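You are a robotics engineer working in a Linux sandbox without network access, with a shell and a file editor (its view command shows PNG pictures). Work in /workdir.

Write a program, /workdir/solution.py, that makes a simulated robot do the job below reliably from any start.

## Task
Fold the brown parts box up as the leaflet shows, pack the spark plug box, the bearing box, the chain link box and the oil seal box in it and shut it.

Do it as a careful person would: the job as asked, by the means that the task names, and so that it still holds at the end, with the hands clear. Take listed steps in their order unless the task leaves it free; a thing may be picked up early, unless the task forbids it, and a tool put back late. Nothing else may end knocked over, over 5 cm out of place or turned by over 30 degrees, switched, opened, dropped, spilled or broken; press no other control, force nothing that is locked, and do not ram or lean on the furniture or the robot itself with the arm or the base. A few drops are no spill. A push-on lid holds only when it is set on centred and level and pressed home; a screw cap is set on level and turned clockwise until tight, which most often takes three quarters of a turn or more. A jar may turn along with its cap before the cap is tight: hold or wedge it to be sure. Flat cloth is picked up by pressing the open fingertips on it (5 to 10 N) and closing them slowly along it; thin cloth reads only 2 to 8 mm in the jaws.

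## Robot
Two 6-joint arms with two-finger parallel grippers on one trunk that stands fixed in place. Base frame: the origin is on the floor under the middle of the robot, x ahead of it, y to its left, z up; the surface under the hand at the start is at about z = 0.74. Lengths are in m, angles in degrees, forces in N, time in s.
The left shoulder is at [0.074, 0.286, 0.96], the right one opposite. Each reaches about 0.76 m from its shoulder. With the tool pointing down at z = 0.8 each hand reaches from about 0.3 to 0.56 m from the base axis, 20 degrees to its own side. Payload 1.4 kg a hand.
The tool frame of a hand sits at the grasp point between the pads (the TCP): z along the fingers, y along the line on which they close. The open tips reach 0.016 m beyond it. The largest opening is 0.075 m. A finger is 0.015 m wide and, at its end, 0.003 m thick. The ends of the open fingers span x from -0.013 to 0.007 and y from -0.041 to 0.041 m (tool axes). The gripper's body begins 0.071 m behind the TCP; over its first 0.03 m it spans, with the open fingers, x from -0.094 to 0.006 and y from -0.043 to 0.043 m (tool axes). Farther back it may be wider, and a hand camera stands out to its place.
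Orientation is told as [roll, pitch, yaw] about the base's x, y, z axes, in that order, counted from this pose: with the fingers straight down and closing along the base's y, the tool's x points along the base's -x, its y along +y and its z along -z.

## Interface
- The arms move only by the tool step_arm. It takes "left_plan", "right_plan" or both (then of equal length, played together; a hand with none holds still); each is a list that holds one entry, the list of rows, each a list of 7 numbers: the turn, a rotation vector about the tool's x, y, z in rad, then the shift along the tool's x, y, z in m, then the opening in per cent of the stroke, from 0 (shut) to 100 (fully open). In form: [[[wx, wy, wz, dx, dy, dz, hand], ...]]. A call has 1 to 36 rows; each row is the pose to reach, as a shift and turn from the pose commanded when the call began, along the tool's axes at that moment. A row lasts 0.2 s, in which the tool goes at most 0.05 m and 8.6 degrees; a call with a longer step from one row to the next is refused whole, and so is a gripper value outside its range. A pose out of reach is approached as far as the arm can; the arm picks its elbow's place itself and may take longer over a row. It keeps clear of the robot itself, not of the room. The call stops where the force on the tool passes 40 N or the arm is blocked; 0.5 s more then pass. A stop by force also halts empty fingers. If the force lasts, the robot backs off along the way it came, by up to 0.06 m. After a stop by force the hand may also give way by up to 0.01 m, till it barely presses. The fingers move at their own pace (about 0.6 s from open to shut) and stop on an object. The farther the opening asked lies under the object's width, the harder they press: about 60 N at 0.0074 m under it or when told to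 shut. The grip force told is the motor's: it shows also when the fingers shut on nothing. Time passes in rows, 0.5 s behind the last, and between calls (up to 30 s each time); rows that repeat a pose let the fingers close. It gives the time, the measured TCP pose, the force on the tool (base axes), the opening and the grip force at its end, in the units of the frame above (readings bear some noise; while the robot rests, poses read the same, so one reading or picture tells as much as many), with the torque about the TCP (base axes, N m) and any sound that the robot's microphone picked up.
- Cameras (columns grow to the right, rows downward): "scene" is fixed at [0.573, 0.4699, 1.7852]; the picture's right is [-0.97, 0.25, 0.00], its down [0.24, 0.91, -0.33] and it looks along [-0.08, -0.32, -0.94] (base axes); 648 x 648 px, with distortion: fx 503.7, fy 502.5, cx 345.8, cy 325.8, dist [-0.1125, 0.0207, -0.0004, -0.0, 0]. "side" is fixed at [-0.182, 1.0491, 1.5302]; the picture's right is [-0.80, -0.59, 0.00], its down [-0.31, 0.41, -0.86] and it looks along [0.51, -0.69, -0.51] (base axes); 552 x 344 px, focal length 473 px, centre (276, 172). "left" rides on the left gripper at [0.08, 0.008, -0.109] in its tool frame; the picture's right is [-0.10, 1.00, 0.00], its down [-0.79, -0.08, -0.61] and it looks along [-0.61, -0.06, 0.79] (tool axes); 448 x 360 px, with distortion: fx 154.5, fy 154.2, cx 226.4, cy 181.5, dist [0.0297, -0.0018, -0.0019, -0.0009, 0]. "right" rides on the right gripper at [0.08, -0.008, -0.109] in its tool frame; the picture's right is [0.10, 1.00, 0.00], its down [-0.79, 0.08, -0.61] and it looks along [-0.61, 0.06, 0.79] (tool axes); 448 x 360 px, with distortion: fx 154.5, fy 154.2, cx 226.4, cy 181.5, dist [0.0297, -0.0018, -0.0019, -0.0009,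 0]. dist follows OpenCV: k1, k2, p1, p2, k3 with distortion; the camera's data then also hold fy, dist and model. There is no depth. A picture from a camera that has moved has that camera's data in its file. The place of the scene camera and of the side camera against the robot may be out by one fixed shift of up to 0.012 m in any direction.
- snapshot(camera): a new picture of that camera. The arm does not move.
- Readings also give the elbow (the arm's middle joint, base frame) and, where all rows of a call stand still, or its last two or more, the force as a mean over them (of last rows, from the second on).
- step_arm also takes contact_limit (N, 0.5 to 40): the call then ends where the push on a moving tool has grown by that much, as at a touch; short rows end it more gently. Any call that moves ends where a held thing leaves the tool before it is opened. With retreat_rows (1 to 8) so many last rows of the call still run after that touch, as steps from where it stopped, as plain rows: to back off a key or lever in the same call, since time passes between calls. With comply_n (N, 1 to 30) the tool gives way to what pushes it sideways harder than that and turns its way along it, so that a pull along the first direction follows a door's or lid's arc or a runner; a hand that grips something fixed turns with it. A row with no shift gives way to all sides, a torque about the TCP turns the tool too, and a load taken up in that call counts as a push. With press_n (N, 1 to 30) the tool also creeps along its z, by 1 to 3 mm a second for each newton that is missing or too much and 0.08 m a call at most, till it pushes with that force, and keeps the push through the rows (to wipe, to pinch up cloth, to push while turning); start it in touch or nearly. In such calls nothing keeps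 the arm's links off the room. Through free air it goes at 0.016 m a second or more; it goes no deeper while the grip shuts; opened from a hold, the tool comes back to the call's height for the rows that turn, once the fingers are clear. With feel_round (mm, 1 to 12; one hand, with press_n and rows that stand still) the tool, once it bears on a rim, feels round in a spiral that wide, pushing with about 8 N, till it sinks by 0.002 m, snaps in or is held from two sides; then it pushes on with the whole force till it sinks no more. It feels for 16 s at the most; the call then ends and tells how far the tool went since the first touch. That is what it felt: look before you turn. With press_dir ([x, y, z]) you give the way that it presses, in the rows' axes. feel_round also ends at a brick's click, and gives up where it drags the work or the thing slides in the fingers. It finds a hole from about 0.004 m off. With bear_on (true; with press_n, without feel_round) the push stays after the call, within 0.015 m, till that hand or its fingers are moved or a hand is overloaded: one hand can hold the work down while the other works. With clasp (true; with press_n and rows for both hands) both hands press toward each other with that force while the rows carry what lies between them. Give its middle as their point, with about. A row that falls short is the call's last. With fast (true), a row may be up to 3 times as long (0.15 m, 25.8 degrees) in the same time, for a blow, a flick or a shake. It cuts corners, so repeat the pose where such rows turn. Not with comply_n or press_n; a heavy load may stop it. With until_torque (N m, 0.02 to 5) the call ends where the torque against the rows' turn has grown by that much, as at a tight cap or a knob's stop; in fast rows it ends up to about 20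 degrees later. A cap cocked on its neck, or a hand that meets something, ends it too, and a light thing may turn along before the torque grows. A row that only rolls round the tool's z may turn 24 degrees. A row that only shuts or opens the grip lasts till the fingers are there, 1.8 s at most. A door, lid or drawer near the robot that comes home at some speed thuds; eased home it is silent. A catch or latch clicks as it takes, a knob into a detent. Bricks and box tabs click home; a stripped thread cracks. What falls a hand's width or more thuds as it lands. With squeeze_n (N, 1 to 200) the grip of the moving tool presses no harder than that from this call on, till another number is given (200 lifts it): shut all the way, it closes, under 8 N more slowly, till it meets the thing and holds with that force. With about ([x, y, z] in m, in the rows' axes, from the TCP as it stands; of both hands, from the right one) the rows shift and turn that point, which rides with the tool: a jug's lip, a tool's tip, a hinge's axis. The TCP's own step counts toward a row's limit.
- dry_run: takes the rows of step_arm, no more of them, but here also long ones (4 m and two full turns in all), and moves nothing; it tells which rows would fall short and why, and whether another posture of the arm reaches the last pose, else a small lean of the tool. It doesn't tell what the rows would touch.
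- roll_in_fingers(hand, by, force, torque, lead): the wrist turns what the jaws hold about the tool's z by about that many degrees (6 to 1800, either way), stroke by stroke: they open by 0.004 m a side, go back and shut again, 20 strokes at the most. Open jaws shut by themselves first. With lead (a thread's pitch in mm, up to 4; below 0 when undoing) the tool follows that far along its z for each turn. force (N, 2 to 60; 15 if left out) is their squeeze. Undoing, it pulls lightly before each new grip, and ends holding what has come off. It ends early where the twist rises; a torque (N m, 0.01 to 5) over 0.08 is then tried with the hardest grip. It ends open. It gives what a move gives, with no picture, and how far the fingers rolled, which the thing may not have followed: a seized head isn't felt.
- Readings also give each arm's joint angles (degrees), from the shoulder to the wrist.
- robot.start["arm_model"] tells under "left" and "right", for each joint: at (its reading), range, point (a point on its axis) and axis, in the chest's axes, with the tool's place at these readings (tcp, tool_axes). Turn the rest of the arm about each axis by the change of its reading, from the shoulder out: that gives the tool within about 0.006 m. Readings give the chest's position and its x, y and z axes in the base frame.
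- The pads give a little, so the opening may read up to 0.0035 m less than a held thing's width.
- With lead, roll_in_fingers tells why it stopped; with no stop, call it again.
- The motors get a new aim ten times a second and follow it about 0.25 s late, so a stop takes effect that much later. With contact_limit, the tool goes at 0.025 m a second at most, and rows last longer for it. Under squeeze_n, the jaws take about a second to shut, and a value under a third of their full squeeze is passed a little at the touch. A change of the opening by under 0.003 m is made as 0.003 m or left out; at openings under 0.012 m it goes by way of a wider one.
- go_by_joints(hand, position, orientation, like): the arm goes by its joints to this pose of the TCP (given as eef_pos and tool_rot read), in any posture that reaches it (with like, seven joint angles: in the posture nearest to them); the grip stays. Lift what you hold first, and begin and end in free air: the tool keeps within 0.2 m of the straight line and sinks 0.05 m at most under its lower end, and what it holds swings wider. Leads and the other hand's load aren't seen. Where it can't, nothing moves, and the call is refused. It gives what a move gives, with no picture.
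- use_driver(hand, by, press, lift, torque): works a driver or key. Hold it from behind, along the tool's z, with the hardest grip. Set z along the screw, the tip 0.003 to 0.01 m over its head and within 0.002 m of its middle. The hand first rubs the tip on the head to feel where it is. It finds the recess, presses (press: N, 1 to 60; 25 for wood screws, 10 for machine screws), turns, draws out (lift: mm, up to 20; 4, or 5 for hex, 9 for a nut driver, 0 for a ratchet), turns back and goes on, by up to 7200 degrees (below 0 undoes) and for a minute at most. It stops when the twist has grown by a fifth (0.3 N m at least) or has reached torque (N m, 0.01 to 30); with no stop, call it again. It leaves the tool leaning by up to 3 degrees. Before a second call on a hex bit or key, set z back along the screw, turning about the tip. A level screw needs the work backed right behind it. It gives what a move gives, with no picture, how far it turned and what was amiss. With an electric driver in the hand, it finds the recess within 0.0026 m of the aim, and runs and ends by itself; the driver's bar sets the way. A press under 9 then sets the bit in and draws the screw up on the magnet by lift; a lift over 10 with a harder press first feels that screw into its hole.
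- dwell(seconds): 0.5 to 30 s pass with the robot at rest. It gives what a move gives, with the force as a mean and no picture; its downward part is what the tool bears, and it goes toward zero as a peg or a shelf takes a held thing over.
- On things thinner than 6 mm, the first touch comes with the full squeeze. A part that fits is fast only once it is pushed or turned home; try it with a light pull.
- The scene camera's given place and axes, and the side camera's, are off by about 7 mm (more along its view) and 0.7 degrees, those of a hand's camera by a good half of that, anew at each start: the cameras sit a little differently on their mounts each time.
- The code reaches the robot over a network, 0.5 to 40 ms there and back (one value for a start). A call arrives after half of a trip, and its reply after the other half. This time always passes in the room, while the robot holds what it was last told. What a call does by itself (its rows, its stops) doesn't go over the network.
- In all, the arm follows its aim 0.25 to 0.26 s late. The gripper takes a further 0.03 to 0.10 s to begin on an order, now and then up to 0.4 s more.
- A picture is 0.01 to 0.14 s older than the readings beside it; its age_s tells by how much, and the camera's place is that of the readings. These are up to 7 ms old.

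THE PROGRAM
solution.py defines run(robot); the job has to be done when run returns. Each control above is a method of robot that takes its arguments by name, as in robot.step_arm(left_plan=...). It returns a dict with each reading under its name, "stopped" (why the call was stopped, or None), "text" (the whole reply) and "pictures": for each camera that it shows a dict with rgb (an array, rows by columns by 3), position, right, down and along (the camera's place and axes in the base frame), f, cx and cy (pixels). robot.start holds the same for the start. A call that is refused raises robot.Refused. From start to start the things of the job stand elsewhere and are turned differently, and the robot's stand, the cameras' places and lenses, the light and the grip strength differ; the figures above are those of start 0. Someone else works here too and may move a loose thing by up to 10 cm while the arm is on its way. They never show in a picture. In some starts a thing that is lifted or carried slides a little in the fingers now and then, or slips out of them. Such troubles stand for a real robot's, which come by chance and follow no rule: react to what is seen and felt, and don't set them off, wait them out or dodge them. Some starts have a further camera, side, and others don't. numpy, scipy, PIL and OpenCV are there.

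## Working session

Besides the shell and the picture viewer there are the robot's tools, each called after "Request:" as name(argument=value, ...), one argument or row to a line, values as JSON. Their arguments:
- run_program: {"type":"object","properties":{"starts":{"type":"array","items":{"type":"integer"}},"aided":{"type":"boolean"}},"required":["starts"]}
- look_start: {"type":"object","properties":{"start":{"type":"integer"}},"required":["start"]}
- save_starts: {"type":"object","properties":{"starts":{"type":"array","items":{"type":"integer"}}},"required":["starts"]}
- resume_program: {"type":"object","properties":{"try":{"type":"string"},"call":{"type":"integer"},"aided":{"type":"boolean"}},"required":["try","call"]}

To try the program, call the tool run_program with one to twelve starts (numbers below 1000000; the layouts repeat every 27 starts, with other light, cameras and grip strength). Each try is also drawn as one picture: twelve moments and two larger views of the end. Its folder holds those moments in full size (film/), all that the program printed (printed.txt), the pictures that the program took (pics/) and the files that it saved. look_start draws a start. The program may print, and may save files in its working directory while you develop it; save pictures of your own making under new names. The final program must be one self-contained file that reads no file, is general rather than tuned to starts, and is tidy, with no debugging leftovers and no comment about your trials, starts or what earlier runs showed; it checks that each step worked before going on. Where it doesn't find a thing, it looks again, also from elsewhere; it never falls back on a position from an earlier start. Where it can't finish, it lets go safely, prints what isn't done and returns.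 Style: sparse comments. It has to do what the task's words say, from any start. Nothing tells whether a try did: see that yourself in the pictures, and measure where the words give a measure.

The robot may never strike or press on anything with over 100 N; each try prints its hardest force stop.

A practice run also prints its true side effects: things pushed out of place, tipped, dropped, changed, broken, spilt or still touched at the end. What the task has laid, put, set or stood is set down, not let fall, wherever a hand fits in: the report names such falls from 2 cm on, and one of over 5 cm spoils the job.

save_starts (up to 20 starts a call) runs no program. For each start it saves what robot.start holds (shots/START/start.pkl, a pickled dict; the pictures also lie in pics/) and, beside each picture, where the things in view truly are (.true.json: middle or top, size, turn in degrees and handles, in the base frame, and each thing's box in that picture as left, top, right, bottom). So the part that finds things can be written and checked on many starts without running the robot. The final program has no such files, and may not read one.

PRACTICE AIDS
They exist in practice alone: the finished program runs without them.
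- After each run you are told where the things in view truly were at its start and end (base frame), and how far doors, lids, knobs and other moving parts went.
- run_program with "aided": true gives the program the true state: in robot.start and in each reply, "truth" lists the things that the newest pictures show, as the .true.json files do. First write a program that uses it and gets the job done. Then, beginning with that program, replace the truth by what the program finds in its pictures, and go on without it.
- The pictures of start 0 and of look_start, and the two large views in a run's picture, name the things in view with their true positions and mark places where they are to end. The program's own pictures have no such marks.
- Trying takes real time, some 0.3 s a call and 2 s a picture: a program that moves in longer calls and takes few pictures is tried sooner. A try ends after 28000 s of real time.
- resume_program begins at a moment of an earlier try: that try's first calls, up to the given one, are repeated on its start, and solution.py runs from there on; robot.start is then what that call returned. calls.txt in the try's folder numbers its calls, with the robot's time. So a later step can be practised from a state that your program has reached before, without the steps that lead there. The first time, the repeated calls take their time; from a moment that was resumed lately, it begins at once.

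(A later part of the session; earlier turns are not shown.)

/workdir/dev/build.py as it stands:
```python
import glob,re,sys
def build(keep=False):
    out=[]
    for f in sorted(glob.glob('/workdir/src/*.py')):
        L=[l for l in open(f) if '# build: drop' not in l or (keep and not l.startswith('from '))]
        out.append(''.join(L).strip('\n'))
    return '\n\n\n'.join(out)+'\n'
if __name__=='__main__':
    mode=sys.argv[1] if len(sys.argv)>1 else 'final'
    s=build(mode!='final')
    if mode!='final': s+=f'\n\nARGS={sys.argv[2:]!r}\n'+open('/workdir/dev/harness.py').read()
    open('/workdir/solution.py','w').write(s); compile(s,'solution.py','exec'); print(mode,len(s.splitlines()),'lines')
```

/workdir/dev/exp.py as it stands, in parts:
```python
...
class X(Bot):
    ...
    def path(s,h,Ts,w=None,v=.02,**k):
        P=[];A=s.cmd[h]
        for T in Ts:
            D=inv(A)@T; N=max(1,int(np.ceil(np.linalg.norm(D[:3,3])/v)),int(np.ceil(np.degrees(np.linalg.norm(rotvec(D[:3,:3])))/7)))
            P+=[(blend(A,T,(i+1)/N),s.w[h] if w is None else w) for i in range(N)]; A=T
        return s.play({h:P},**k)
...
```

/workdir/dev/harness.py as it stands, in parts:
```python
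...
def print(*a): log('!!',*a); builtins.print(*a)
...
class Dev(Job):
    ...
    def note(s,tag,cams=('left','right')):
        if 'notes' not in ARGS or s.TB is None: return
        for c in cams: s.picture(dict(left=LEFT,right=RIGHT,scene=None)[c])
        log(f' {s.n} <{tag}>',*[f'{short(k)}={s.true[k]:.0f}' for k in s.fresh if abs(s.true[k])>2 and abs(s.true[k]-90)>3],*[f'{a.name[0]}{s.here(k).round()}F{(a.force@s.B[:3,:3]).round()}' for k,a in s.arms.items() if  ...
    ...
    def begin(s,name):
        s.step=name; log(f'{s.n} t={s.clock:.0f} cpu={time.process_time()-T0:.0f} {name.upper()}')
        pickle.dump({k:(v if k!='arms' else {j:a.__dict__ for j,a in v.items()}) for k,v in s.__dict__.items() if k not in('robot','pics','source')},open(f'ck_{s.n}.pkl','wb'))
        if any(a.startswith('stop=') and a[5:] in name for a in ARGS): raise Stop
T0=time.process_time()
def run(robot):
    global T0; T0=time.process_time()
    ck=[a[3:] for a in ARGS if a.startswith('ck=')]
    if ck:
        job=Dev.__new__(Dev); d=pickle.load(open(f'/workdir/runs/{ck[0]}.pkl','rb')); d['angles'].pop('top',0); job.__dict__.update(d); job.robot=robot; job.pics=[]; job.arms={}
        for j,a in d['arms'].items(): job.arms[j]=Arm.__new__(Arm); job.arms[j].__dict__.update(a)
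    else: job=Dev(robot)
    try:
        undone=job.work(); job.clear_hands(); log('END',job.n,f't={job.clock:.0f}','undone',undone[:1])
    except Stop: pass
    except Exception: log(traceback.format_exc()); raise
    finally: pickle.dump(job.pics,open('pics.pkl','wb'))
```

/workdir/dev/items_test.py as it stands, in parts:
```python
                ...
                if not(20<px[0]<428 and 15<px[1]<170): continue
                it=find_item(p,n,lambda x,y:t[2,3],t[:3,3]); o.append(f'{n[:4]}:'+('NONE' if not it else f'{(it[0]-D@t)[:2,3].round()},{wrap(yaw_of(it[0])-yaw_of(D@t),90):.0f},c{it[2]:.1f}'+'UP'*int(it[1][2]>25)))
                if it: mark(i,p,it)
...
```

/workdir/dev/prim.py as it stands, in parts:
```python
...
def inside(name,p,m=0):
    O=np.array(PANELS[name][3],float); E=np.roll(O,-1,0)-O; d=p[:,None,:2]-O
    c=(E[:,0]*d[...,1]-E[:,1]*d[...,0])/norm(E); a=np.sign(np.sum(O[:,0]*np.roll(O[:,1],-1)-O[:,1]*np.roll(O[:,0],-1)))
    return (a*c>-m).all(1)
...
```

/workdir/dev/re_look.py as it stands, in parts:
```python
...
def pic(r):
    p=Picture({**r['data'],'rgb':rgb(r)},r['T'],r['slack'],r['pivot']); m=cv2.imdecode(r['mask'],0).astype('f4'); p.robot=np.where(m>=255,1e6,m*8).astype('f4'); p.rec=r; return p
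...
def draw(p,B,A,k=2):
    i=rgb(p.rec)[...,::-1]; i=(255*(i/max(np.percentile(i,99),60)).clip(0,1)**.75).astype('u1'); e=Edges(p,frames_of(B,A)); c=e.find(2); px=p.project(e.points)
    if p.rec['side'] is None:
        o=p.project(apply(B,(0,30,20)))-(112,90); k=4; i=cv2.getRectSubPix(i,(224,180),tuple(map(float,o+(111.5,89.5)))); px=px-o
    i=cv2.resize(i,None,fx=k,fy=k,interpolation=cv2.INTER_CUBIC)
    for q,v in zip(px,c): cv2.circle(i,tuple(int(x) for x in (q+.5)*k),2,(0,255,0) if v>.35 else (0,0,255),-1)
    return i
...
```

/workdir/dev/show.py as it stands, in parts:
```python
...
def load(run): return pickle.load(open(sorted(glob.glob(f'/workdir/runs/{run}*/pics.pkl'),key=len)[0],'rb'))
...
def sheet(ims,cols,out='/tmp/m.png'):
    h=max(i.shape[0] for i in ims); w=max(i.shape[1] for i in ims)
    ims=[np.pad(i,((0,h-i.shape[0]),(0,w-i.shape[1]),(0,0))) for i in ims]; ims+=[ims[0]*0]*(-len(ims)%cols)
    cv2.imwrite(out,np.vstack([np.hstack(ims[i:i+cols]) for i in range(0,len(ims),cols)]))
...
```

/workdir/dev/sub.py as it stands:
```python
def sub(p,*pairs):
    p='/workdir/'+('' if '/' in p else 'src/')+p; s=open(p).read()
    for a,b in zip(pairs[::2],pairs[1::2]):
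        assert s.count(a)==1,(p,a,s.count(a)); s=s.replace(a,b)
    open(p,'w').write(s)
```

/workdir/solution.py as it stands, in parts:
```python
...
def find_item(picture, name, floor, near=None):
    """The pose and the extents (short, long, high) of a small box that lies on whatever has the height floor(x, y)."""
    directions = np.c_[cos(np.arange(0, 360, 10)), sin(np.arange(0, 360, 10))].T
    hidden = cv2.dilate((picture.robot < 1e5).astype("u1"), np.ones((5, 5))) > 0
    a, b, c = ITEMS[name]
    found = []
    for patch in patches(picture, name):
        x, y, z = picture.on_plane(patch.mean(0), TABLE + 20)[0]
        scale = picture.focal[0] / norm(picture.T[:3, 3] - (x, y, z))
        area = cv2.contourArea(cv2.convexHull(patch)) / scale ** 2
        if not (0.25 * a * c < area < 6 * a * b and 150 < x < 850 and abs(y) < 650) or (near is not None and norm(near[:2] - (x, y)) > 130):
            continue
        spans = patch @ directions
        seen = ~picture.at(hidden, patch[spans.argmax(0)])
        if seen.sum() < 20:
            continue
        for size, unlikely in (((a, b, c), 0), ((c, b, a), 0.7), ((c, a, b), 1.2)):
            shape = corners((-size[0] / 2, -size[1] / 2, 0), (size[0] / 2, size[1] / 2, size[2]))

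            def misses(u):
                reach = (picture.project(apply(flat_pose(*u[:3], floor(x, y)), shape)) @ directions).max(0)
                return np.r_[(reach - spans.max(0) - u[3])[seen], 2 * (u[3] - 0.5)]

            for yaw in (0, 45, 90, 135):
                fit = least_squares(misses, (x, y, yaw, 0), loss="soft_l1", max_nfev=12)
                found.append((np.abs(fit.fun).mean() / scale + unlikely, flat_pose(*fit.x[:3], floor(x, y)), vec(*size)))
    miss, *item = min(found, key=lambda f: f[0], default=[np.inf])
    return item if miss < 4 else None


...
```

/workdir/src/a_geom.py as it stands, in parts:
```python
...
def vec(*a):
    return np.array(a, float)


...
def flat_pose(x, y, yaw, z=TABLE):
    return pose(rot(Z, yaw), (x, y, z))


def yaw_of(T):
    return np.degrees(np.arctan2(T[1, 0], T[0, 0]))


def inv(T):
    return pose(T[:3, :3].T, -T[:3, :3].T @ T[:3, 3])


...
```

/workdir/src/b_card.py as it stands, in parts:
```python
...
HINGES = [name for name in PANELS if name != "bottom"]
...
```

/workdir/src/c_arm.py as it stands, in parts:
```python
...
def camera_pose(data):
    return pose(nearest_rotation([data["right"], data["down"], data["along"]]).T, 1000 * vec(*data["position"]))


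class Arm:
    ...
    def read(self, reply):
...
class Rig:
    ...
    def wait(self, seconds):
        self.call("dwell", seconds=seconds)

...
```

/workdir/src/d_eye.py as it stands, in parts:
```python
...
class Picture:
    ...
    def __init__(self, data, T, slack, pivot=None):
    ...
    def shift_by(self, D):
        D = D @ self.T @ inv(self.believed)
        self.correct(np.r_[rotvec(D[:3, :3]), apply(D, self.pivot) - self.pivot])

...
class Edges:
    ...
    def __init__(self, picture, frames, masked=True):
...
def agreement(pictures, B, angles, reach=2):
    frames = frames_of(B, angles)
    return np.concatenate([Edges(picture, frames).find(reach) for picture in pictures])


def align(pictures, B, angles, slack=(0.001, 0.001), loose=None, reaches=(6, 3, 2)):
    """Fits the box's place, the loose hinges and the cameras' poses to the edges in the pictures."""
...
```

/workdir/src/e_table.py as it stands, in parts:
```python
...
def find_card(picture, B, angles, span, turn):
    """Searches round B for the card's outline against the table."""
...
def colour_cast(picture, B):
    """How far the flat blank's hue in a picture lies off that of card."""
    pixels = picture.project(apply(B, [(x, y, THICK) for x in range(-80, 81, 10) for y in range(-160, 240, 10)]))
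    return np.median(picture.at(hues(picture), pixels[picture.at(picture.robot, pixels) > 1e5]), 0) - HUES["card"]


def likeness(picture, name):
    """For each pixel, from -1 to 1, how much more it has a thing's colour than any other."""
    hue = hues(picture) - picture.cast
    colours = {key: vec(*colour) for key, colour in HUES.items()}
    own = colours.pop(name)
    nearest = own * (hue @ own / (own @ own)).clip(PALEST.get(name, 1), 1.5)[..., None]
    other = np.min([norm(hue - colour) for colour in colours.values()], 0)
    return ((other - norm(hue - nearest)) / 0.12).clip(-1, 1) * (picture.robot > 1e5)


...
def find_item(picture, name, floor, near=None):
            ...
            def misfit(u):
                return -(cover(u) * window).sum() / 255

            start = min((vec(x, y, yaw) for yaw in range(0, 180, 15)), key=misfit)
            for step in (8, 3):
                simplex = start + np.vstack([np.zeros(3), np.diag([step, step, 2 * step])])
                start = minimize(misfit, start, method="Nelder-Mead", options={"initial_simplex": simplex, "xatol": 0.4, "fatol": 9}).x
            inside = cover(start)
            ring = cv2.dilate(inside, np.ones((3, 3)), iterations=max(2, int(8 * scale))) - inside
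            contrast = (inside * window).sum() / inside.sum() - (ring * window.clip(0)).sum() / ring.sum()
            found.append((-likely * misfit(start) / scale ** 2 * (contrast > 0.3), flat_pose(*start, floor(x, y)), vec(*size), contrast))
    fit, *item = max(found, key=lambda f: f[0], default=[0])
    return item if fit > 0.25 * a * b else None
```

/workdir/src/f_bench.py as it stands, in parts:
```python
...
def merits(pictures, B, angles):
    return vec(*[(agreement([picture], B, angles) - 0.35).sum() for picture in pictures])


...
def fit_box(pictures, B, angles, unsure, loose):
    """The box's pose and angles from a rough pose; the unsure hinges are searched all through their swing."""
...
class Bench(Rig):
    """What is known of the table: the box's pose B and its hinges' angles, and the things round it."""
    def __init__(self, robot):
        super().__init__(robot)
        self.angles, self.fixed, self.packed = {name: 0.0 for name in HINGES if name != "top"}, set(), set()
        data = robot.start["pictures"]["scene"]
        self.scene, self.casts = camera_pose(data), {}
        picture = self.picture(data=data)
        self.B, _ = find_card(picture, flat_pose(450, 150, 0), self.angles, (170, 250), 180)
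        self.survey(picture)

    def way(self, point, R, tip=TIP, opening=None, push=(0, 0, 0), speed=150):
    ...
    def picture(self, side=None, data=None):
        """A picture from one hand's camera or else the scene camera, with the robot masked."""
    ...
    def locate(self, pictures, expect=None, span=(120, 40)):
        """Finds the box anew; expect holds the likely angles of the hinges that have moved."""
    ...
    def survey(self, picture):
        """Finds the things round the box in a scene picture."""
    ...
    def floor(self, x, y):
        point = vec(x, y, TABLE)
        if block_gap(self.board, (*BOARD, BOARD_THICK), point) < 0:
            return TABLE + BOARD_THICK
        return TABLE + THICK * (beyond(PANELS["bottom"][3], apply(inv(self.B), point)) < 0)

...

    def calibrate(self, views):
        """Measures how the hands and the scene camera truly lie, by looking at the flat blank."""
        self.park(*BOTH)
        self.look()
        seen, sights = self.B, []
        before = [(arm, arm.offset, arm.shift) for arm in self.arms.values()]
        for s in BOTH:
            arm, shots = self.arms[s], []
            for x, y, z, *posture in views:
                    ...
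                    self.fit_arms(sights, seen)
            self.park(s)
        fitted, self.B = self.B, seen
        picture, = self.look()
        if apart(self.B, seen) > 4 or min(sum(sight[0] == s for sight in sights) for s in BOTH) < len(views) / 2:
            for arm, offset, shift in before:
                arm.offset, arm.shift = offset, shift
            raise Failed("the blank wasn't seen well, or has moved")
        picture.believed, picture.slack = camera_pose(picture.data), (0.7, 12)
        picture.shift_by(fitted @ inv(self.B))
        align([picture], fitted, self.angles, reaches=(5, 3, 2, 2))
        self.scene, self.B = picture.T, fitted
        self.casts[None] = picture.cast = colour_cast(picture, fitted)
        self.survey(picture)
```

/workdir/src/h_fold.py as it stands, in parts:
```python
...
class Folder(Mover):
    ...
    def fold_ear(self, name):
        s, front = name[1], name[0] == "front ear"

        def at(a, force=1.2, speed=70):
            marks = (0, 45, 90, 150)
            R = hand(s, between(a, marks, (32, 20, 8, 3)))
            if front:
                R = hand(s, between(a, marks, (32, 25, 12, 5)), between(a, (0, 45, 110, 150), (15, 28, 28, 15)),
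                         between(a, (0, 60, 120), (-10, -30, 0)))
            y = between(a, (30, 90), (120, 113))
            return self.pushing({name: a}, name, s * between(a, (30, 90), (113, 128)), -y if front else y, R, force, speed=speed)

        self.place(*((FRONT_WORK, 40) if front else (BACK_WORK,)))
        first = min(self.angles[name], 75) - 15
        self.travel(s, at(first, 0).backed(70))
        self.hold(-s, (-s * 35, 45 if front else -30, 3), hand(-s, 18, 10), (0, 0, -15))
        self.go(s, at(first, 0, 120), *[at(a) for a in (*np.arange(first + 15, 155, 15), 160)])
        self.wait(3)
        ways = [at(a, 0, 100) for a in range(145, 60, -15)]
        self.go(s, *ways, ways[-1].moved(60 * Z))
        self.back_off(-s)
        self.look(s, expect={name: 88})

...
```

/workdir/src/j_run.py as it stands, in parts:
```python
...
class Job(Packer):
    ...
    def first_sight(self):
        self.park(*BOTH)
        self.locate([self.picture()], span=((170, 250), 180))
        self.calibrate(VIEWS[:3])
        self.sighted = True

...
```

View /tmp/m.png

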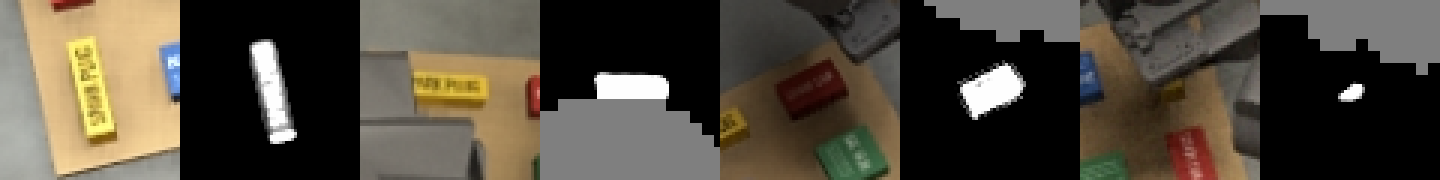

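```bash
cd /workdir && PYTHONPATH=dev python - <<'E'
from sub import sub
sub('e_table.py','''            contrast = (inside * window).sum() / inside.sum() - (ring * window.clip(0)).sum() / ring.sum()
            found.append((-likely * misfit(start) / scale ** 2 * (contrast > 0.3), flat_pose(*start, floor(x, y)), vec(*size), contrast))
    fit, *item = max(found, key=lambda f: f[0], default=[0])
    return item if fit > 0.25 * a * b else None''','''            contrast = np.average(window.clip(0), weights=inside + 1e-9) - np.average(window.clip(0), weights=ring + 1e-9)
            if contrast > 0.35:
                found.append((likely * misfit(start) / scale ** 2, flat_pose(*start, floor(x, y)), vec(*size), contrast))
    return min(found, key=lambda f: f[0])[1:] if found else None''',
'''/ 0.12).clip(-1, 1) *''','''/ 0.12).clip(-0.7, 1) *''')
E
python dev/items_test.py scene 2>&1 | cut -d'[' -f1;  python dev/items_test.py hand 067_start{1,3,8,11,12} 066_start0 | grep -c 'NONE\|UP'
```

```text
0 spar:0,1,c0.8 bear:2,9,c0.8 chai:2,17,c0.7 oil :2,4,c0.8 
1 spar:0,1,c0.9 bear:0,8,c0.8 chai:2,3,c0.8 oil :1,4,c0.8 
2 spar:0,1,c0.8 bear:2,0,c0.8 chai:2,2,c0.8 oil :1,-0,c0.8 
3 spar:0,-1,c0.8 bear:0,-11,c0.8 
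4 spar:1,-2,c0.8 bear:3,-2,c0.7 chai:0,-8,c0.7 oil :1,1,c0.8 
5 spar:2,-2,c0.8 bear:5,28,c0.6 chai:0,-1,c0.8 oil :0,3,c0.8 
6 spar:1,3,c0.8 bear:3,4,c0.8 chai:2,3,c0.8 oil :3,0,c0.8 
7 bear:3,-1,c0.4 oil :3,4,c0.8 
8 spar:4,-0,c0.7 bear:1,1,c0.8 chai:1,2,c0.8 oil :2,1,c0.6 
9 spar:1,-0,c0.8 bear:1,-2,c0.8 chai:2,-2,c0.8 oil :1,-2,c0.8 
10 spar:2,3,c0.8 bear:3,-16,c0.7 chai:2,10,c0.6 oil :3,-2,c0.7 
11 spar:2,-1,c0.8 bear:1,-4,c0.8 chai:1,-2,c0.8 oil :1,-2,c0.8 
12 spar:1,3,c0.6 bear:1,-6,c0.8 oil :0,-2,c0.9 
13 spar:1,0,c0.8 bear:1,-3,c0.8 chai:1,-4,c0.8 oil :1,-2,c0.8 
14 spar:1,-1,c0.8 bear:1,-4,c0.8 chai:0,-1,c0.8 oil :1,-3,c0.8 
15 spar:1,3,c0.8 bear:1,9,c0.7 chai:1,4,c0.7 oil :1,3,c0.8 
16 chai:1,2,c0.8 oil :1,2,c0.9 
17 spar:2,2,c0.8 bear:1,-11,c0.7 chai:0,4,c0.7 oil :2,-5,c0.8 
18 spar:1,1,c0.8 bear:1,5,c0.8 chai:1,-0,c0.8 oil :1,1,c0.8 
19 spar:1,2,c0.8 bear:2,3,c0.8 chai:1,2,c0.8 oil :1,3,c0.8 
20 spar:3,4,c0.5 bear:1,-3,c0.7 chai:1,2,c0.7 oil :1,-1,c0.8 
21 spar:2,-1,c0.8 bear:0,-4,c0.8 chai:1,-2,c0.8 oil :0,-2,c0.9 
22 spar:0,-0,c0.9 bear:1,-3,c0.8 chai:1,-0,c0.8 oil :1,-1,c0.9 
23 spar:1,-2,c0.8 bear:1,-12,c0.8 chai:2,-6,c0.7 oil :1,-7,c0.8 
24 bear:NONE chai:2,-5,c0.7 oil :2,3,c0.7 
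25 bear:4,0,c0.5 chai:1,-0,c0.8 oil :0,-6,c0.8 
26 spar:0,-1,c0.8 bear:1,-2,c0.8 chai:1,-1,c0.8 oil :1,-0,c0.9 
27 spar:1,0,c0.9 bear:1,2,c0.8 chai:0,1,c0.8 oil :1,-1,c0.9 
28 spar:1,0,c0.9 bear:1,4,c0.8 chai:1,1,c0.8 oil :2,2,c0.9 
29 spar:0,1,c0.9 bear:1,6,c0.8 chai:2,0,c0.8 oil :1,1,c0.9 
30 spar:0,-0,c0.8 
31 spar:2,-2,c0.8 bear:1,5,c0.8 chai:2,-5,c0.8 oil :2,-2,c0.8 
32 spar:3,-2,c0.6 bear:1,-11,c0.8 chai:1,-3,c0.8 oil :1,-5,c0.8 
33 spar:2,2,c0.8 bear:5,-2,c0.6 chai:4,-0,c0.7 
34 spar:2,3,c0.8 bear:0,-5,c0.8 chai:0,-9,c0.6 oil :3,-1,c0.8 
35 spar:0,0,c0.7 bear:2,6,c0.8 chai:1,-1,c0.8 oil :2,3,c0.8 
36 spar:1,-0,c0.7 bear:2,-6,c0.8 chai:1,-2,c0.8 oil :2,-2,c0.8 
37 spar:1,3,c0.8 bear:1,8,c0.7 chai:3,9,c0.6 oil :1,3,c0.8 
38 spar:NONE bear:1,4,c0.7 chai:0,1,c0.7 oil :1,1,c0.8 
39 spar:1,-0,c0.8 bear:0,-3,c0.8 oil :2,2,c0.4 
0
```

```bash
cd /workdir && PYTHONPATH=dev python - <<'E'
from sub import sub
sub('e_table.py',', vec(*size), contrast))',', vec(*size)))')
s=open('dev/items_test.py').read()
s=s.replace(",it[2]]",",0]").replace("c{it[2]:.1f}","")
open('dev/items_test.py','w').write(s)
E
cat runs/067_start9/log.txt | head -20; cat runs/067_start4/log.txt | sed -n '1,200p' | grep -A40 'RIGHT FRONT EAR' | head -60; cat dev/show.py; python dev/show.py 067_start9 0 8 s 2
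```

```text
0 t=0 cpu=2 FIND THE BLANK
 3 first_sight box(490,116,2) err(-4,10,-0.0) m 26
!! find the blank: the box isn't seen
 8 inspect box(490,116,2) err(-4,10,-0.0) m 26
 13 inspect box(490,116,2) err(-4,10,-0.0) m 26
 18 inspect box(490,116,2) err(-4,10,-0.0) m 26
18 t=16 cpu=3 FIND THE BLANK
 19 first_sight box(490,116,2) err(-4,10,-0.0) m 26
!! find the blank: the box isn't seen
 24 inspect box(490,116,2) err(-4,10,-0.0) m 27
 29 inspect box(490,116,2) err(-4,10,-0.0) m 26
 34 inspect box(490,116,2) err(-4,10,-0.0) m 26
34 t=26 cpu=5 FIND THE BLANK
 35 first_sight box(490,116,2) err(-4,10,-0.0) m 26
!! find the blank: the box isn't seen
 40 inspect box(490,116,2) err(-4,10,-0.0) m 26
 45 inspect box(490,116,2) err(-4,10,-0.0) m 27
 50 inspect box(490,116,2) err(-4,10,-0.0) m 27
50 t=37 cpu=7 FIND THE BLANK
 51 first_sight box(490,116,2) err(-4,10,-0.0) m 27
108 t=196 cpu=28 FOLD THE RIGHT FRONT EAR
 112 stay box(463,93,-84) err(-0,5,-0.4) Ls=84/82 Lfe=88/88 Lbe=-36/-40 Rs=88/86 Rfe=-41/-38 Rbe=-39 m 89 37 [-4  3  1]
 119 fold_ear box(463,91,-85) err(-0,5,0.1) Ls=84/82 Lfe=89/88 Lbe=-36/-40 Rs=88/87 Rfe=58/60 Rbe=-39 m 78 44 [-4  2  2]
119 t=218 cpu=30 FOLD THE RIGHT FRONT EAR
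 123 stay box(463,91,-85) err(0,5,0.2) Ls=84/82 Lfe=88/88 Lbe=-36/-40 Rs=89/87 Rfe=58/60 Rbe=-38 m 86 22 [-5  2  0]
 130 fold_ear box(463,90,-85) err(0,6,-0.2) Ls=84/82 Lfe=89/88 Lbe=-36/-40 Rs=89/87 Rfe=61/63 Rbe=-38 m 77 43 [-5  3  2]
130 t=236 cpu=31 FOLD THE RIGHT FRONT EAR
 134 stay box(463,90,-85) err(0,6,-0.2) Ls=84/82 Lfe=89/88 Lbe=-36/-40 Rs=89/87 Rfe=61/63 Rbe=-37 m 84 24 [-5  2  0]
 141 fold_ear box(463,89,-85) err(0,6,-0.3) Ls=84/82 Lfe=90/88 Lbe=-36/-40 Rs=88/86 Rfe=63/64 Rbe=-37 m 78 45 [-5  3  2]
141 t=254 cpu=33 FOLD THE RIGHT FRONT EAR
 145 stay box(463,89,-85) err(0,6,-0.3) Ls=83/82 Lfe=89/88 Lbe=-36/-40 Rs=88/86 Rfe=63/64 Rbe=-36 m 84 22 [-5  2  0]
 152 fold_ear box(463,89,-85) err(1,6,0.6) Ls=84/82 Lfe=90/88 Lbe=-36/-40 Rs=86/84 Rfe=65/65 Rbe=-36 m 87 41 [-5  3  2]
END 158 t=282 undone ['fold the right front ear']
import sys,pickle,glob
sys.path[:0]=['/workdir/src','/workdir/dev']
from d_eye import *
np.set_printoptions(precision=1,suppress=True,linewidth=200)
def load(run): return pickle.load(open(sorted(glob.glob(f'/workdir/runs/{run}*/pics.pkl'),key=len)[0],'rb'))
def rgb(r): return cv2.imdecode(r['data']['rgb'],1)
def sheet(ims,cols,out='/tmp/m.png'):
    h=max(i.shape[0] for i in ims); w=max(i.shape[1] for i in ims)
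    ims=[np.pad(i,((0,h-i.shape[0]),(0,w-i.shape[1]),(0,0))) for i in ims]; ims+=[ims[0]*0]*(-len(ims)%cols)
    cv2.imwrite(out,np.vstack([np.hstack(ims[i:i+cols]) for i in range(0,len(ims),cols)]))
def tile(r):
    i=rgb(r)[...,::-1].copy()
    if r['side'] is None:
        p=Picture({**r['data'],'rgb':i},r['T'],None); B=r['TB'] if r['TB'] is not None else r['B']
        i=cv2.resize(cv2.getRectSubPix(i,(224,180),tuple(map(float,p.project(apply(B,(0,40,20)))))),None,fx=2,fy=2,interpolation=cv2.INTER_CUBIC)
    i=(255*(i/max(np.percentile(i,99),60)).clip(0,1)**.75).astype('u1')
    cv2.putText(i,f"{r['n']} {r['side']}",(5,18),0,.6,(0,255,255),2); return i
if __name__=='__main__':
    run,a,b,cams=sys.argv[1],int(sys.argv[2]),int(sys.argv[3]),sys.argv[4]
    R=[r for r in load(run) if a<=r['n']<=b and {None:'s',-1:'l',1:'r'}[r['side']] in cams]
    sheet([tile(r) for r in R],int(sys.argv[5]) if len(sys.argv)>5 else 4); print(len(R))
3
```

View /tmp/m.png

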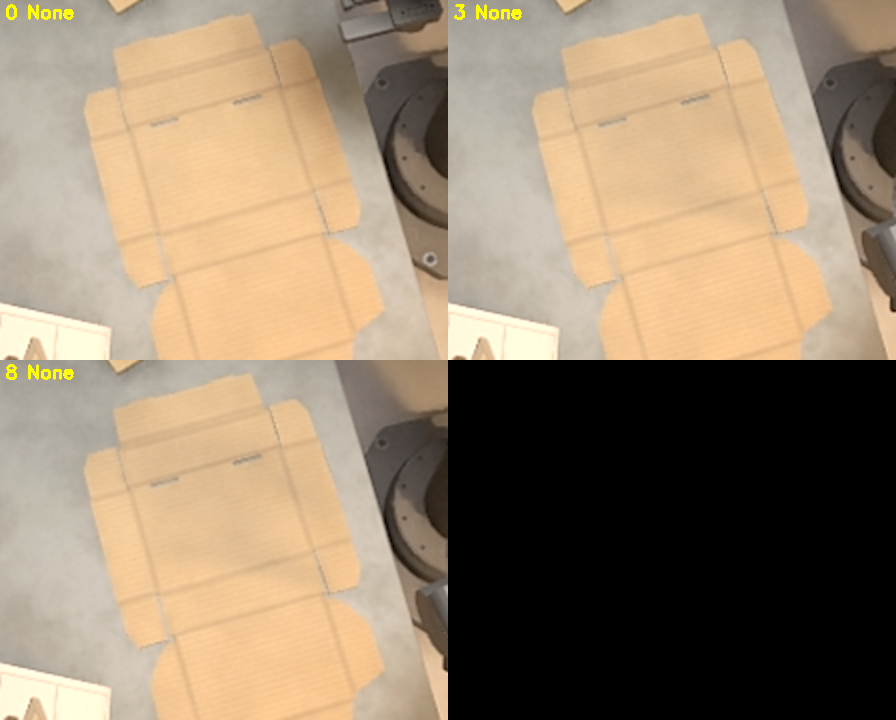

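```bash
cd /workdir && cat > /tmp/v5.py <<'E'
import sys,json; sys.path[:0]=['/workdir/dev','/workdir/src']
from re_look import *
R=load('067_start9'); r=[r for r in R if r['n']==3][0]; p=pic(r); A=dict(r['angles']); B=r['B']
def sh(B): return B[:2,3].round(1),round(yaw_of(B),1)
print(sh(B),sh(r['TB']),merits([p],B,A),len(agreement([p],B,A)))
m,B2,A2=fit_box([p],B,A,[],[]); print(m,sh(B2),p.change)
f,fit=find_card(p,B,A,(170,250),180); print(sh(f),fit)
m,B3,A3=fit_box([p],f,A,[],[]); print(m,sh(B3),p.change)
sheet([cv2.resize(draw(p,B,A),None,fx=.8,fy=.8),cv2.resize(draw(p,B2,A),None,fx=.8,fy=.8)],2)
E
python /tmp/v5.py
```

```text
(array([490. , 116.5]), np.float64(2.0)) (array([494., 107.]), np.float64(2.0)) [26.] 219
1.3371865011402342 (array([486.6, 119.8]), np.float64(2.2)) [ 0. -0.  0.  0. -0. -0.]
(array([490., 118.]), np.float64(2.7)) 0.5195871171120168
1.6764771425019163 (array([493.4, 120.1]), np.float64(2.5)) [ 0.  0. -0. -0. -0. -0.]
```

View /tmp/m.png

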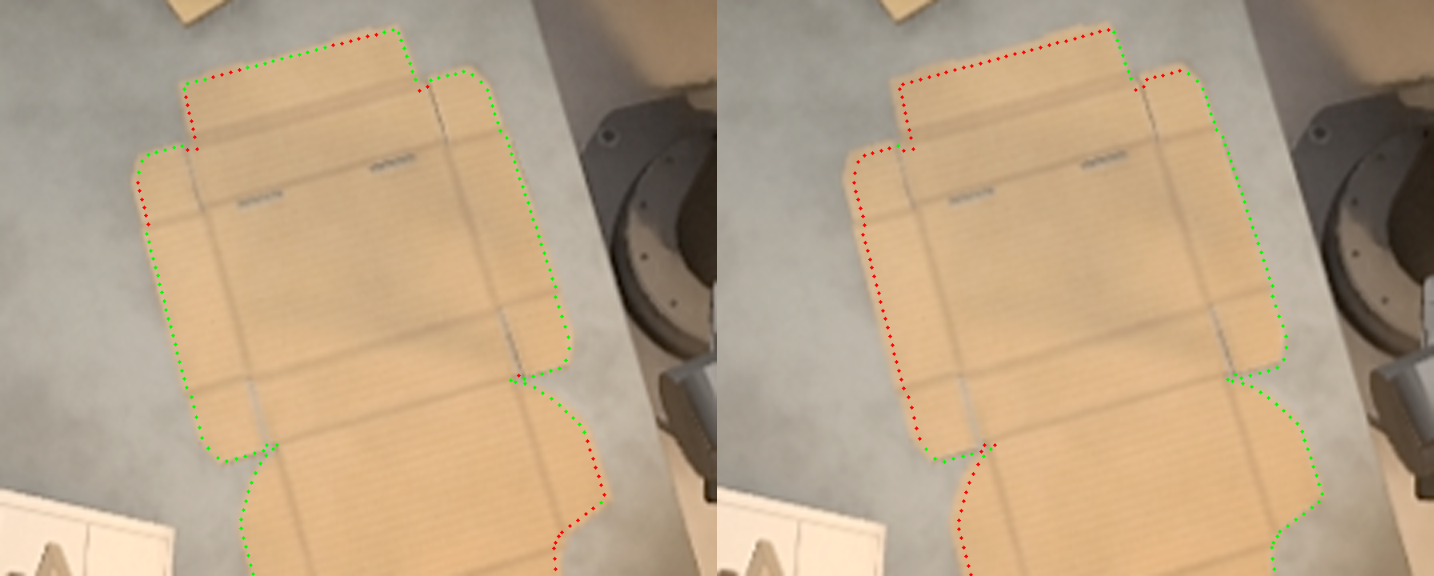

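```bash
cd /workdir && cat > /tmp/v6.py <<'E'
import sys,json; sys.path[:0]=['/workdir/dev','/workdir/src']
from re_look import *
for s in range(40):
    st=pickle.load(open(f'/workdir/shots/{s}/start.pkl','rb')); tr=json.load(open(glob.glob(f'/workdir/shots/{s}/pics/*scene*.true.json')[0])); tr=tr if isinstance(tr,list) else [v for v in tr.values() if isinstance(v,list)][0]
    class Rb: start=st
    b=Bench.__new__(Bench); Rig.__init__(b,Rb); b.casts={}; b.scene=camera_pose(st['pictures']['scene']); p=b.picture(data=st['pictures']['scene'])
    t=[t for t in tr if t['name']=='brown parts box'][0]; B=flat_pose(*1000*vec(*t['centre'][:2]),t['yaw']); A={n:0. for n in HINGES if n!='top'}
    f,_=find_card(p,B,A,40,10); p.shift_by(B@inv(f)); p.slack=(1,25); align([p],B,A,reaches=(8,5,3,2,2))
    D=inv(p.believed)@p.T
    print(s,t['size'],D[:3,3].round(),merits([p],B,A).round(),end=' | ' if s%2==0 else '\n')
E
python /tmp/v6.py
```

```text
0 [0.193, 0.143, 0.003] [-2. -8. -1.] [57.] | 1 [0.193, 0.143, 0.003] [ 1. -9. 13.] [56.]
2 [0.193, 0.143, 0.003] [14.  4. 11.] [69.] | 3 [0.193, 0.143, 0.003] [-1.  4.  5.] [44.]
4 [0.193, 0.143, 0.003] [ -2. -10.  -2.] [61.] | 5 [0.193, 0.143, 0.003] [ 6. -3.  9.] [66.]
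6 [0.193, 0.143, 0.003] [ 4.  4. 15.] [51.] | 7 [0.193, 0.143, 0.003] [-3.  7. -2.] [53.]
8 [0.193, 0.143, 0.003] [-0.  4.  0.] [50.] | 9 [0.193, 0.143, 0.003] [-2. -1. 26.] [68.]
10 [0.193, 0.143, 0.003] [10. -3. -7.] [63.] | 11 [0.193, 0.143, 0.003] [2. 4. 6.] [64.]
12 [0.193, 0.143, 0.003] [-8.  6. -6.] [42.] | 13 [0.193, 0.143, 0.003] [-6.  6. -3.] [42.]
14 [0.193, 0.143, 0.003] [2. 0. 3.] [54.] | 15 [0.193, 0.143, 0.003] [-4. -0.  6.] [40.]
16 [0.193, 0.143, 0.003] [-2.  2. 15.] [35.] | 17 [0.193, 0.143, 0.003] [17.  2.  7.] [50.]
18 [0.193, 0.143, 0.003] [-2. -1.  5.] [67.] | 19 [0.193, 0.143, 0.003] [ 8.  7. 10.] [52.]
20 [0.193, 0.143, 0.003] [4. 6. 4.] [64.] | 21 [0.193, 0.143, 0.003] [-9. -6.  7.] [66.]
22 [0.193, 0.143, 0.003] [5. 9. 4.] [60.] | 23 [0.193, 0.143, 0.003] [ 7. -7. 11.] [69.]
24 [0.193, 0.143, 0.003] [15.  8. 14.] [56.] | 25 [0.193, 0.143, 0.003] [-5.  3. -4.] [61.]
26 [0.193, 0.143, 0.003] [-0. -0.  6.] [53.] | 27 [0.193, 0.143, 0.003] [-6. 11.  4.] [63.]
28 [0.193, 0.143, 0.003] [-1. 14. -2.] [57.] | 29 [0.193, 0.143, 0.003] [10.  2. 11.] [69.]
30 [0.193, 0.143, 0.003] [-3.  1.  5.] [61.] | 31 [0.193, 0.143, 0.003] [ 2.  2. 14.] [58.]
32 [0.193, 0.143, 0.003] [-2.  1. -2.] [42.] | 33 [0.193, 0.143, 0.003] [ 7. 12. 20.] [57.]
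34 [0.193, 0.143, 0.003] [-15.  -1.  -7.] [61.] | 35 [0.193, 0.143, 0.003] [-1. -2. -5.] [50.]
36 [0.193, 0.143, 0.003] [-5.  0. -4.] [71.] | 37 [0.193, 0.143, 0.003] [ 5.  3. -8.] [64.]
38 [0.193, 0.143, 0.003] [12. -1.  7.] [59.] | 39 [0.193, 0.143, 0.003] [-2. 10. -4.] [42.]
```

```bash
cd /workdir && PYTHONPATH=dev python - <<'E'
from sub import sub
sub('f_bench.py','''        picture.believed, picture.slack = camera_pose(picture.data), (0.7, 12)
        picture.shift_by(fitted @ inv(self.B))
        align([picture], fitted, self.angles, reaches=(5, 3, 2, 2))
        self.scene, self.B = picture.T, fitted
        self.casts[None] = picture.cast = colour_cast(picture, fitted)
        self.survey(picture)
''','''        self.fit_scene(picture, fitted)
''','''    def calibrate(self, views):''','''    def fit_scene(self, picture, B):
        """Fits the scene camera's pose to the flat blank, which truly lies at B."""
        picture.believed, picture.slack = camera_pose(picture.data), (0.7, 15)
        picture.shift_by(B @ inv(self.B))
        align([picture], B, self.angles, reaches=(8, 5, 3, 2, 2))
        self.scene, self.B = picture.T, B
        self.casts[None] = picture.cast = colour_cast(picture, B)
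        self.survey(picture)

    def calibrate(self, views):''','''        self.B, _ = find_card(picture, flat_pose(450, 150, 0), self.angles, (170, 250), 180)
        self.survey(picture)
''','''        self.find_blank(picture)
        self.survey(picture)

    def find_blank(self, picture):
        self.B, _ = find_card(picture, flat_pose(450, 150, 0), self.angles, (200, 280), 180)
''')
sub('j_run.py','''        self.locate([self.picture()], span=((170, 250), 180))
''','''        picture = self.picture()
        self.find_blank(picture)
        self.fit_scene(picture, self.B)
''')
sub('h_fold.py','''        self.wait(3)
''','''        self.wait(3)
        self.note("ear", ("left", "right", "scene"))  # build: drop
''')
s=open('dev/harness.py').read()
s=s.replace("job.robot=robot;","job.robot=robot; job.__dict__.setdefault('casts',{});")
open('dev/harness.py','w').write(s)
E
python dev/build.py dev notes trace ck=067_start4/ck_108 "stop=lock" once; sed -i "s/if any(a.startswith('stop=') and a\[5:\] in name for a in ARGS): raise Stop/s.cnt=getattr(s,'cnt',0)+1\n        if any(a.startswith('stop=') and a[5:] in name or a==f'steps={s.cnt-1}' for a in ARGS): raise Stop/; s/job.robot=robot;/job.robot=robot; job.cnt=0;/" dev/harness.py; python dev/build.py dev notes trace ck=067_start4/ck_108 steps=1 once; grep -B2 -A6 'LEFT FRONT EAR' runs/067_start4/log.txt; grep -A12 'RIGHT FRONT EAR' runs/066_start19/log.txt | head -20
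```

```text
dev 1843 lines
dev 1844 lines
 91 fold_side box(461,89,-85) err(0,4,0.3) Ls=14/15 Rs=86/86 Rfe=-41/-38 Rbe=-38/-38 m 37 26 [1 0 2]
 97 fold_side box(461,89,-85) err(-0,4,0.3) Ls=87/88 Lfe=-39/-40 Lbe=-35/-40 Rs=87/86 Rfe=-41/-38 Rbe=-39/-38 m 55 52 [-1  1  1]
97 t=174 cpu=26 FOLD THE LEFT FRONT EAR
 101 stay box(462,89,-85) err(0,5,0.4) Ls=86/88 Lfe=-40/-40 Lbe=-35 Rs=88/86 Rfe=-41/-38 Rbe=-39/-38 m 95 62 [-2  0  2]
 108 fold_ear box(463,93,-84) err(-0,5,-0.5) Ls=85/82 Lfe=88/88 Lbe=-35 Rs=88/86 Rfe=-41/-38 Rbe=-39/-38 m 81 51 [ 0  0 -1]
108 t=196 cpu=28 FOLD THE RIGHT FRONT EAR
 112 stay box(463,93,-84) err(-0,5,-0.4) Ls=84/82 Lfe=88/88 Lbe=-36/-40 Rs=88/86 Rfe=-41/-38 Rbe=-39 m 89 37 [-4  3  1]
 119 fold_ear box(463,91,-85) err(-0,5,0.1) Ls=84/82 Lfe=89/88 Lbe=-36/-40 Rs=88/87 Rfe=58/60 Rbe=-39 m 78 44 [-4  2  2]
119 t=218 cpu=30 FOLD THE RIGHT FRONT EAR
109 t=193 cpu=26 FOLD THE RIGHT FRONT EAR
 113 stay box(460,3,-92) err(-1,10,-0.2) Ls=86/82 Lfe=90/89 Lbe=-39/-39 Rs=88/88 Rfe=-41/-40 Rbe=-40 m 64 77 [ 4 -2  3]
 120 fold_ear box(461,0,-92) err(0,11,0.2) Ls=86/82 Lfe=89/89 Lbe=-39/-39 Rs=89/89 Rfe=60/64 Rbe=-40 m 51 54 [1 4 0]
120 t=216 cpu=28 FOLD THE RIGHT FRONT EAR
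 124 stay box(460,2,-92) err(-1,10,-0.2) Ls=86/82 Lfe=90/89 Lbe=-39/-39 Rs=90/89 Rfe=60/64 Rbe=-40 m 63 35 [3 2 2]
 131 fold_ear box(460,-2,-92) err(2,10,0.2) Ls=87/82 Lfe=89/89 Lbe=-39/-39 Rs=90/87 Rfe=65/66 Rbe=-40 m 49 57 [ 2  5 -1]
131 t=233 cpu=29 FOLD THE RIGHT FRONT EAR
 135 stay box(461,-0,-92) err(1,10,-0.2) Ls=86/82 Lfe=90/89 Lbe=-39/-39 Rs=90/87 Rfe=65/66 Rbe=-40 m 65 31 [3 1 2]
 142 fold_ear box(460,-3,-92) err(2,10,1.3) Ls=87/82 Lfe=89/89 Lbe=-39/-39 Rs=87/82 Rfe=88/86 Rbe=-40 m 50 46 [ 4  4 -1]
142 t=250 cpu=30 LOCK THE FRONT WALL
 146 stay box(461,0,-92) err(-1,10,0.7) Ls=85/82 Lfe=89/89 Lbe=-39 Rs=86/82 Rfe=88/86 Rbe=-40/-39 m 63 39 [2 1 0]
 154 tip_over box(469,9,-92) err(-1,11,-0.1) front=23/19 Ls=85/83 Lfe=88/88 Lbe=-39 Rs=88/88 Rfe=88/86 Rbe=-40/-41 m 68 61 [ 1 -2 -1]
 158 stay box(469,6,-91) err(2,11,0.6) front=21/19 Ls=86/83 Lfe=88/88 Lbe=-40/-38 Rs=87/88 Rfe=89/86 Rbe=-40 m 45 56 [-2  6  2]
   # 169 ['heard: click, click'] [array([ 0.,  2., 29.]), array([-14.,  -6.,   9.])]
 173 roll_front box(472,3,-90) err(1,11,0.6) front=90/90 inner=88/90 Ls=87/90 Lfe=88/90 Lbe=-40/-38 Rs=88/90 Rfe=89/90 Rbe=-40/-41 m 52 82 [-3  2  2]
173 t=304 cpu=34 PRESS THE FRONT WALL HOME
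 176 stay box(472,3,-90) err(1,11,0.6) front=90/90 inner=88/90 Ls=87/90 Lfe=88/90 Lbe=-40/-38 Rs=89/90 Rfe=89/90 Rbe=-40/-41 m 45 53 [-4  2  2]
178 t=311 cpu=34 FOLD THE LEFT BACK EAR
   place [385.  -4. -90.] 1.0s
```

Request:
resume_program(
  try="067_start4",
  call=108,
  aided=true,
)

```text
start 4: the program ran to its end; ended at 218 s after 14 calls; force stops 0; side effects: none; picture: runs/068_start4/film.png
truly, at the start (base frame, m): brown parts box middle [0.429, 0.095, 0.741], turned -72.0 degrees; spark plug box middle [0.447, -0.147, 0.76], turned -132.0 degrees; brown parts box inside top [0.431, 0.096, 0.743], turned -72.0 degrees; bearing box middle [0.389, -0.21, 0.758], turned -132.0 degrees; chain link box middle [0.532, -0.225, 0.758], turned -132.0 degrees; oil seal box middle [0.475, -0.288, 0.757], turned -132.0 degrees; brown parts box inner wall middle [0.282, 0.048, 0.741], turned to -0.0 degrees (shut 90.0, open 0.0); brown parts box wall top middle [0.309, 0.057, 0.741], turned to -0.0 degrees (shut 90.0, open 0.0); brown parts box front wall middle [0.336, 0.066, 0.741], turned to -0.0 degrees (shut 90.0, open 0.0); order board middle [0.459, -0.219, 0.744], turned -132.0 degrees; brown parts box right front ear middle [0.373, -0.051, 0.741], turned to -0.0 degrees (shut 90.0, open 0.0); brown parts box left front ear middle [0.299, 0.182, 0.741], turned to -0.0 degrees (shut 90.0, open 0.0); brown parts box right side middle [0.466, -0.021, 0.741], turned to 0.0 degrees (shut 90.0, open 0.0); brown parts box left side middle [0.392, 0.212, 0.741], turned to 0.0 degrees (shut 90.0, open 0.0); brown parts box back wall middle [0.522, 0.125, 0.741], turned to -0.0 degrees (shut 90.0, open 0.0); brown parts box right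 back ear middle [0.558, 0.008, 0.741], turned to 0.0 degrees (shut 90.0, open 0.0)
truly, at the end (base frame, m): brown parts box middle [0.458, 0.091, 0.742], turned -85.0 degrees; spark plug box middle [0.447, -0.147, 0.76], turned -132.0 degrees; brown parts box inside top [0.459, 0.091, 0.743], turned -85.0 degrees; bearing box middle [0.389, -0.21, 0.758], turned -132.0 degrees; chain link box middle [0.532, -0.225, 0.758], turned -132.0 degrees; oil seal box middle [0.475, -0.288, 0.757], turned -132.0 degrees; brown parts box left side middle [0.449, 0.19, 0.767], turned to 82.5 degrees (shut 90.0, open 0.0); brown parts box right front ear middle [0.382, 0.012, 0.768], turned to 60.4 degrees (shut 90.0, open 0.0); brown parts box left back ear middle [0.537, 0.216, 0.764], turned to -39.8 degrees (shut 90.0, open 0.0); brown parts box left front ear middle [0.383, 0.155, 0.771], turned to 88.3 degrees (shut 90.0, open 0.0); brown parts box front wall middle [0.361, 0.082, 0.742], turned to 0.0 degrees (shut 90.0, open 0.0); brown parts box wall top middle [0.332, 0.08, 0.742], turned to -0.0 degrees (shut 90.0, open 0.0); brown parts box inner wall middle [0.304, 0.077, 0.742], turned to -0.0 degrees (shut 90.0, open 0.0); brown parts box back wall middle [0.554, 0.1, 0.742], turned to 0.0 degrees (shut 90.0, open 0.0); brown parts box right side middle [0.466, -0.007, 0.767], turned to 87.0 degrees (shut 90.0, open 0.0); brown parts box left lid wing middle [0.639, 0.219, 0.742], turned to 0.0 degrees (shut 90.0, open 0.0)
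truly, parts that move: brown parts box inner wall turns from 90 (shut) to 0 (open) degrees: -0 at the start, -0 to -0 on the way, -0 at the end; brown parts box wall top turns from 90 (shut) to 0 (open) degrees: -0 at the start, -0 to -0 on the way, -0 at the end; brown parts box front wall turns from 90 (shut) to 0 (open) degrees: -0 at the start, -0 to -0 on the way, 0 at the end; brown parts box right front ear turns from 90 (shut) to 0 (open) degrees: -0 at the start, -76.8 to 133.6 on the way, 60.4 at the end; brown parts box left front ear turns from 90 (shut) to 0 (open) degrees: -0 at the start, -78.9 to 154.9 on the way, 88.3 at the end; brown parts box right side turns from 90 (shut) to 0 (open) degrees: 0 at the start, 0 to 160.5 on the way, 87 at the end; brown parts box left side turns from 90 (shut) to 0 (open) degrees: 0 at the start, 0 to 161.4 on the way, 82.5 at the end; brown parts box back wall turns from 90 (shut) to 0 (open) degrees: -0 at the start, -0 to -0 on the way, 0 at the end
```

```bash
cd /workdir; dev/ll; python dev/show.py 068_start4 112 119 lrs 3
```

```text
== 068_start4
108 t=196 cpu=0 FOLD THE RIGHT FRONT EAR
      109 r goal[ 180.4 -106.6   73.9] tip[ 180.9 -107.    73. ] F[-1.  6. -2.] w0.0
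      110 l goal[-56.3  33.4  68.7] tip[-57.   34.7  68.6] F[-2. -9.  1.] w0.0
 112 stay box(463,93,-84) err(-0,5,-0.4) Ls=84/82 Lfe=88/88 Lbe=-36/-40 Rs=88/86 Rfe=-40/-38 Rbe=-39 m 88 38 [-4  3  1]
      113 l goal[-35.  45.   3.] tip[-38.   42.7   2.4] F[-3.  2. 21.] w0.0
      114 r goal[ 75.  -28.8  34. ] tip[ 64.6 -16.7  37.9] F[ 2. -5.  0.] w0.0
 118 <ear> Ls=82 Rs=82 Lbe=-40 Rfe=134 Rbe=-36 l[-37.  42.   2.]F[-2. -1. 18.] r[ 65. -17.  38.]F[ 1. -6.  1.]
      119 r goal[ 56.2 -92.   89.8] tip[ 52.  -89.4  91.8] F[ 0. -0. -3.] w0.0
      120 l goal[-60.9  30.9  82.7] tip[-59.9  33.5  81.7] F[ 2.  7. -1.] w0.0
 122 fold_ear box(463,92,-85) err(-0,5,0.1) Ls=85/82 Lfe=88/88 Lbe=-36/-40 Rs=88/87 Rfe=58/60 Rbe=-39 m 79 40 [-5  3  2]
122 t=218 cpu=2 FOLD THE RIGHT FRONT EAR
4
```

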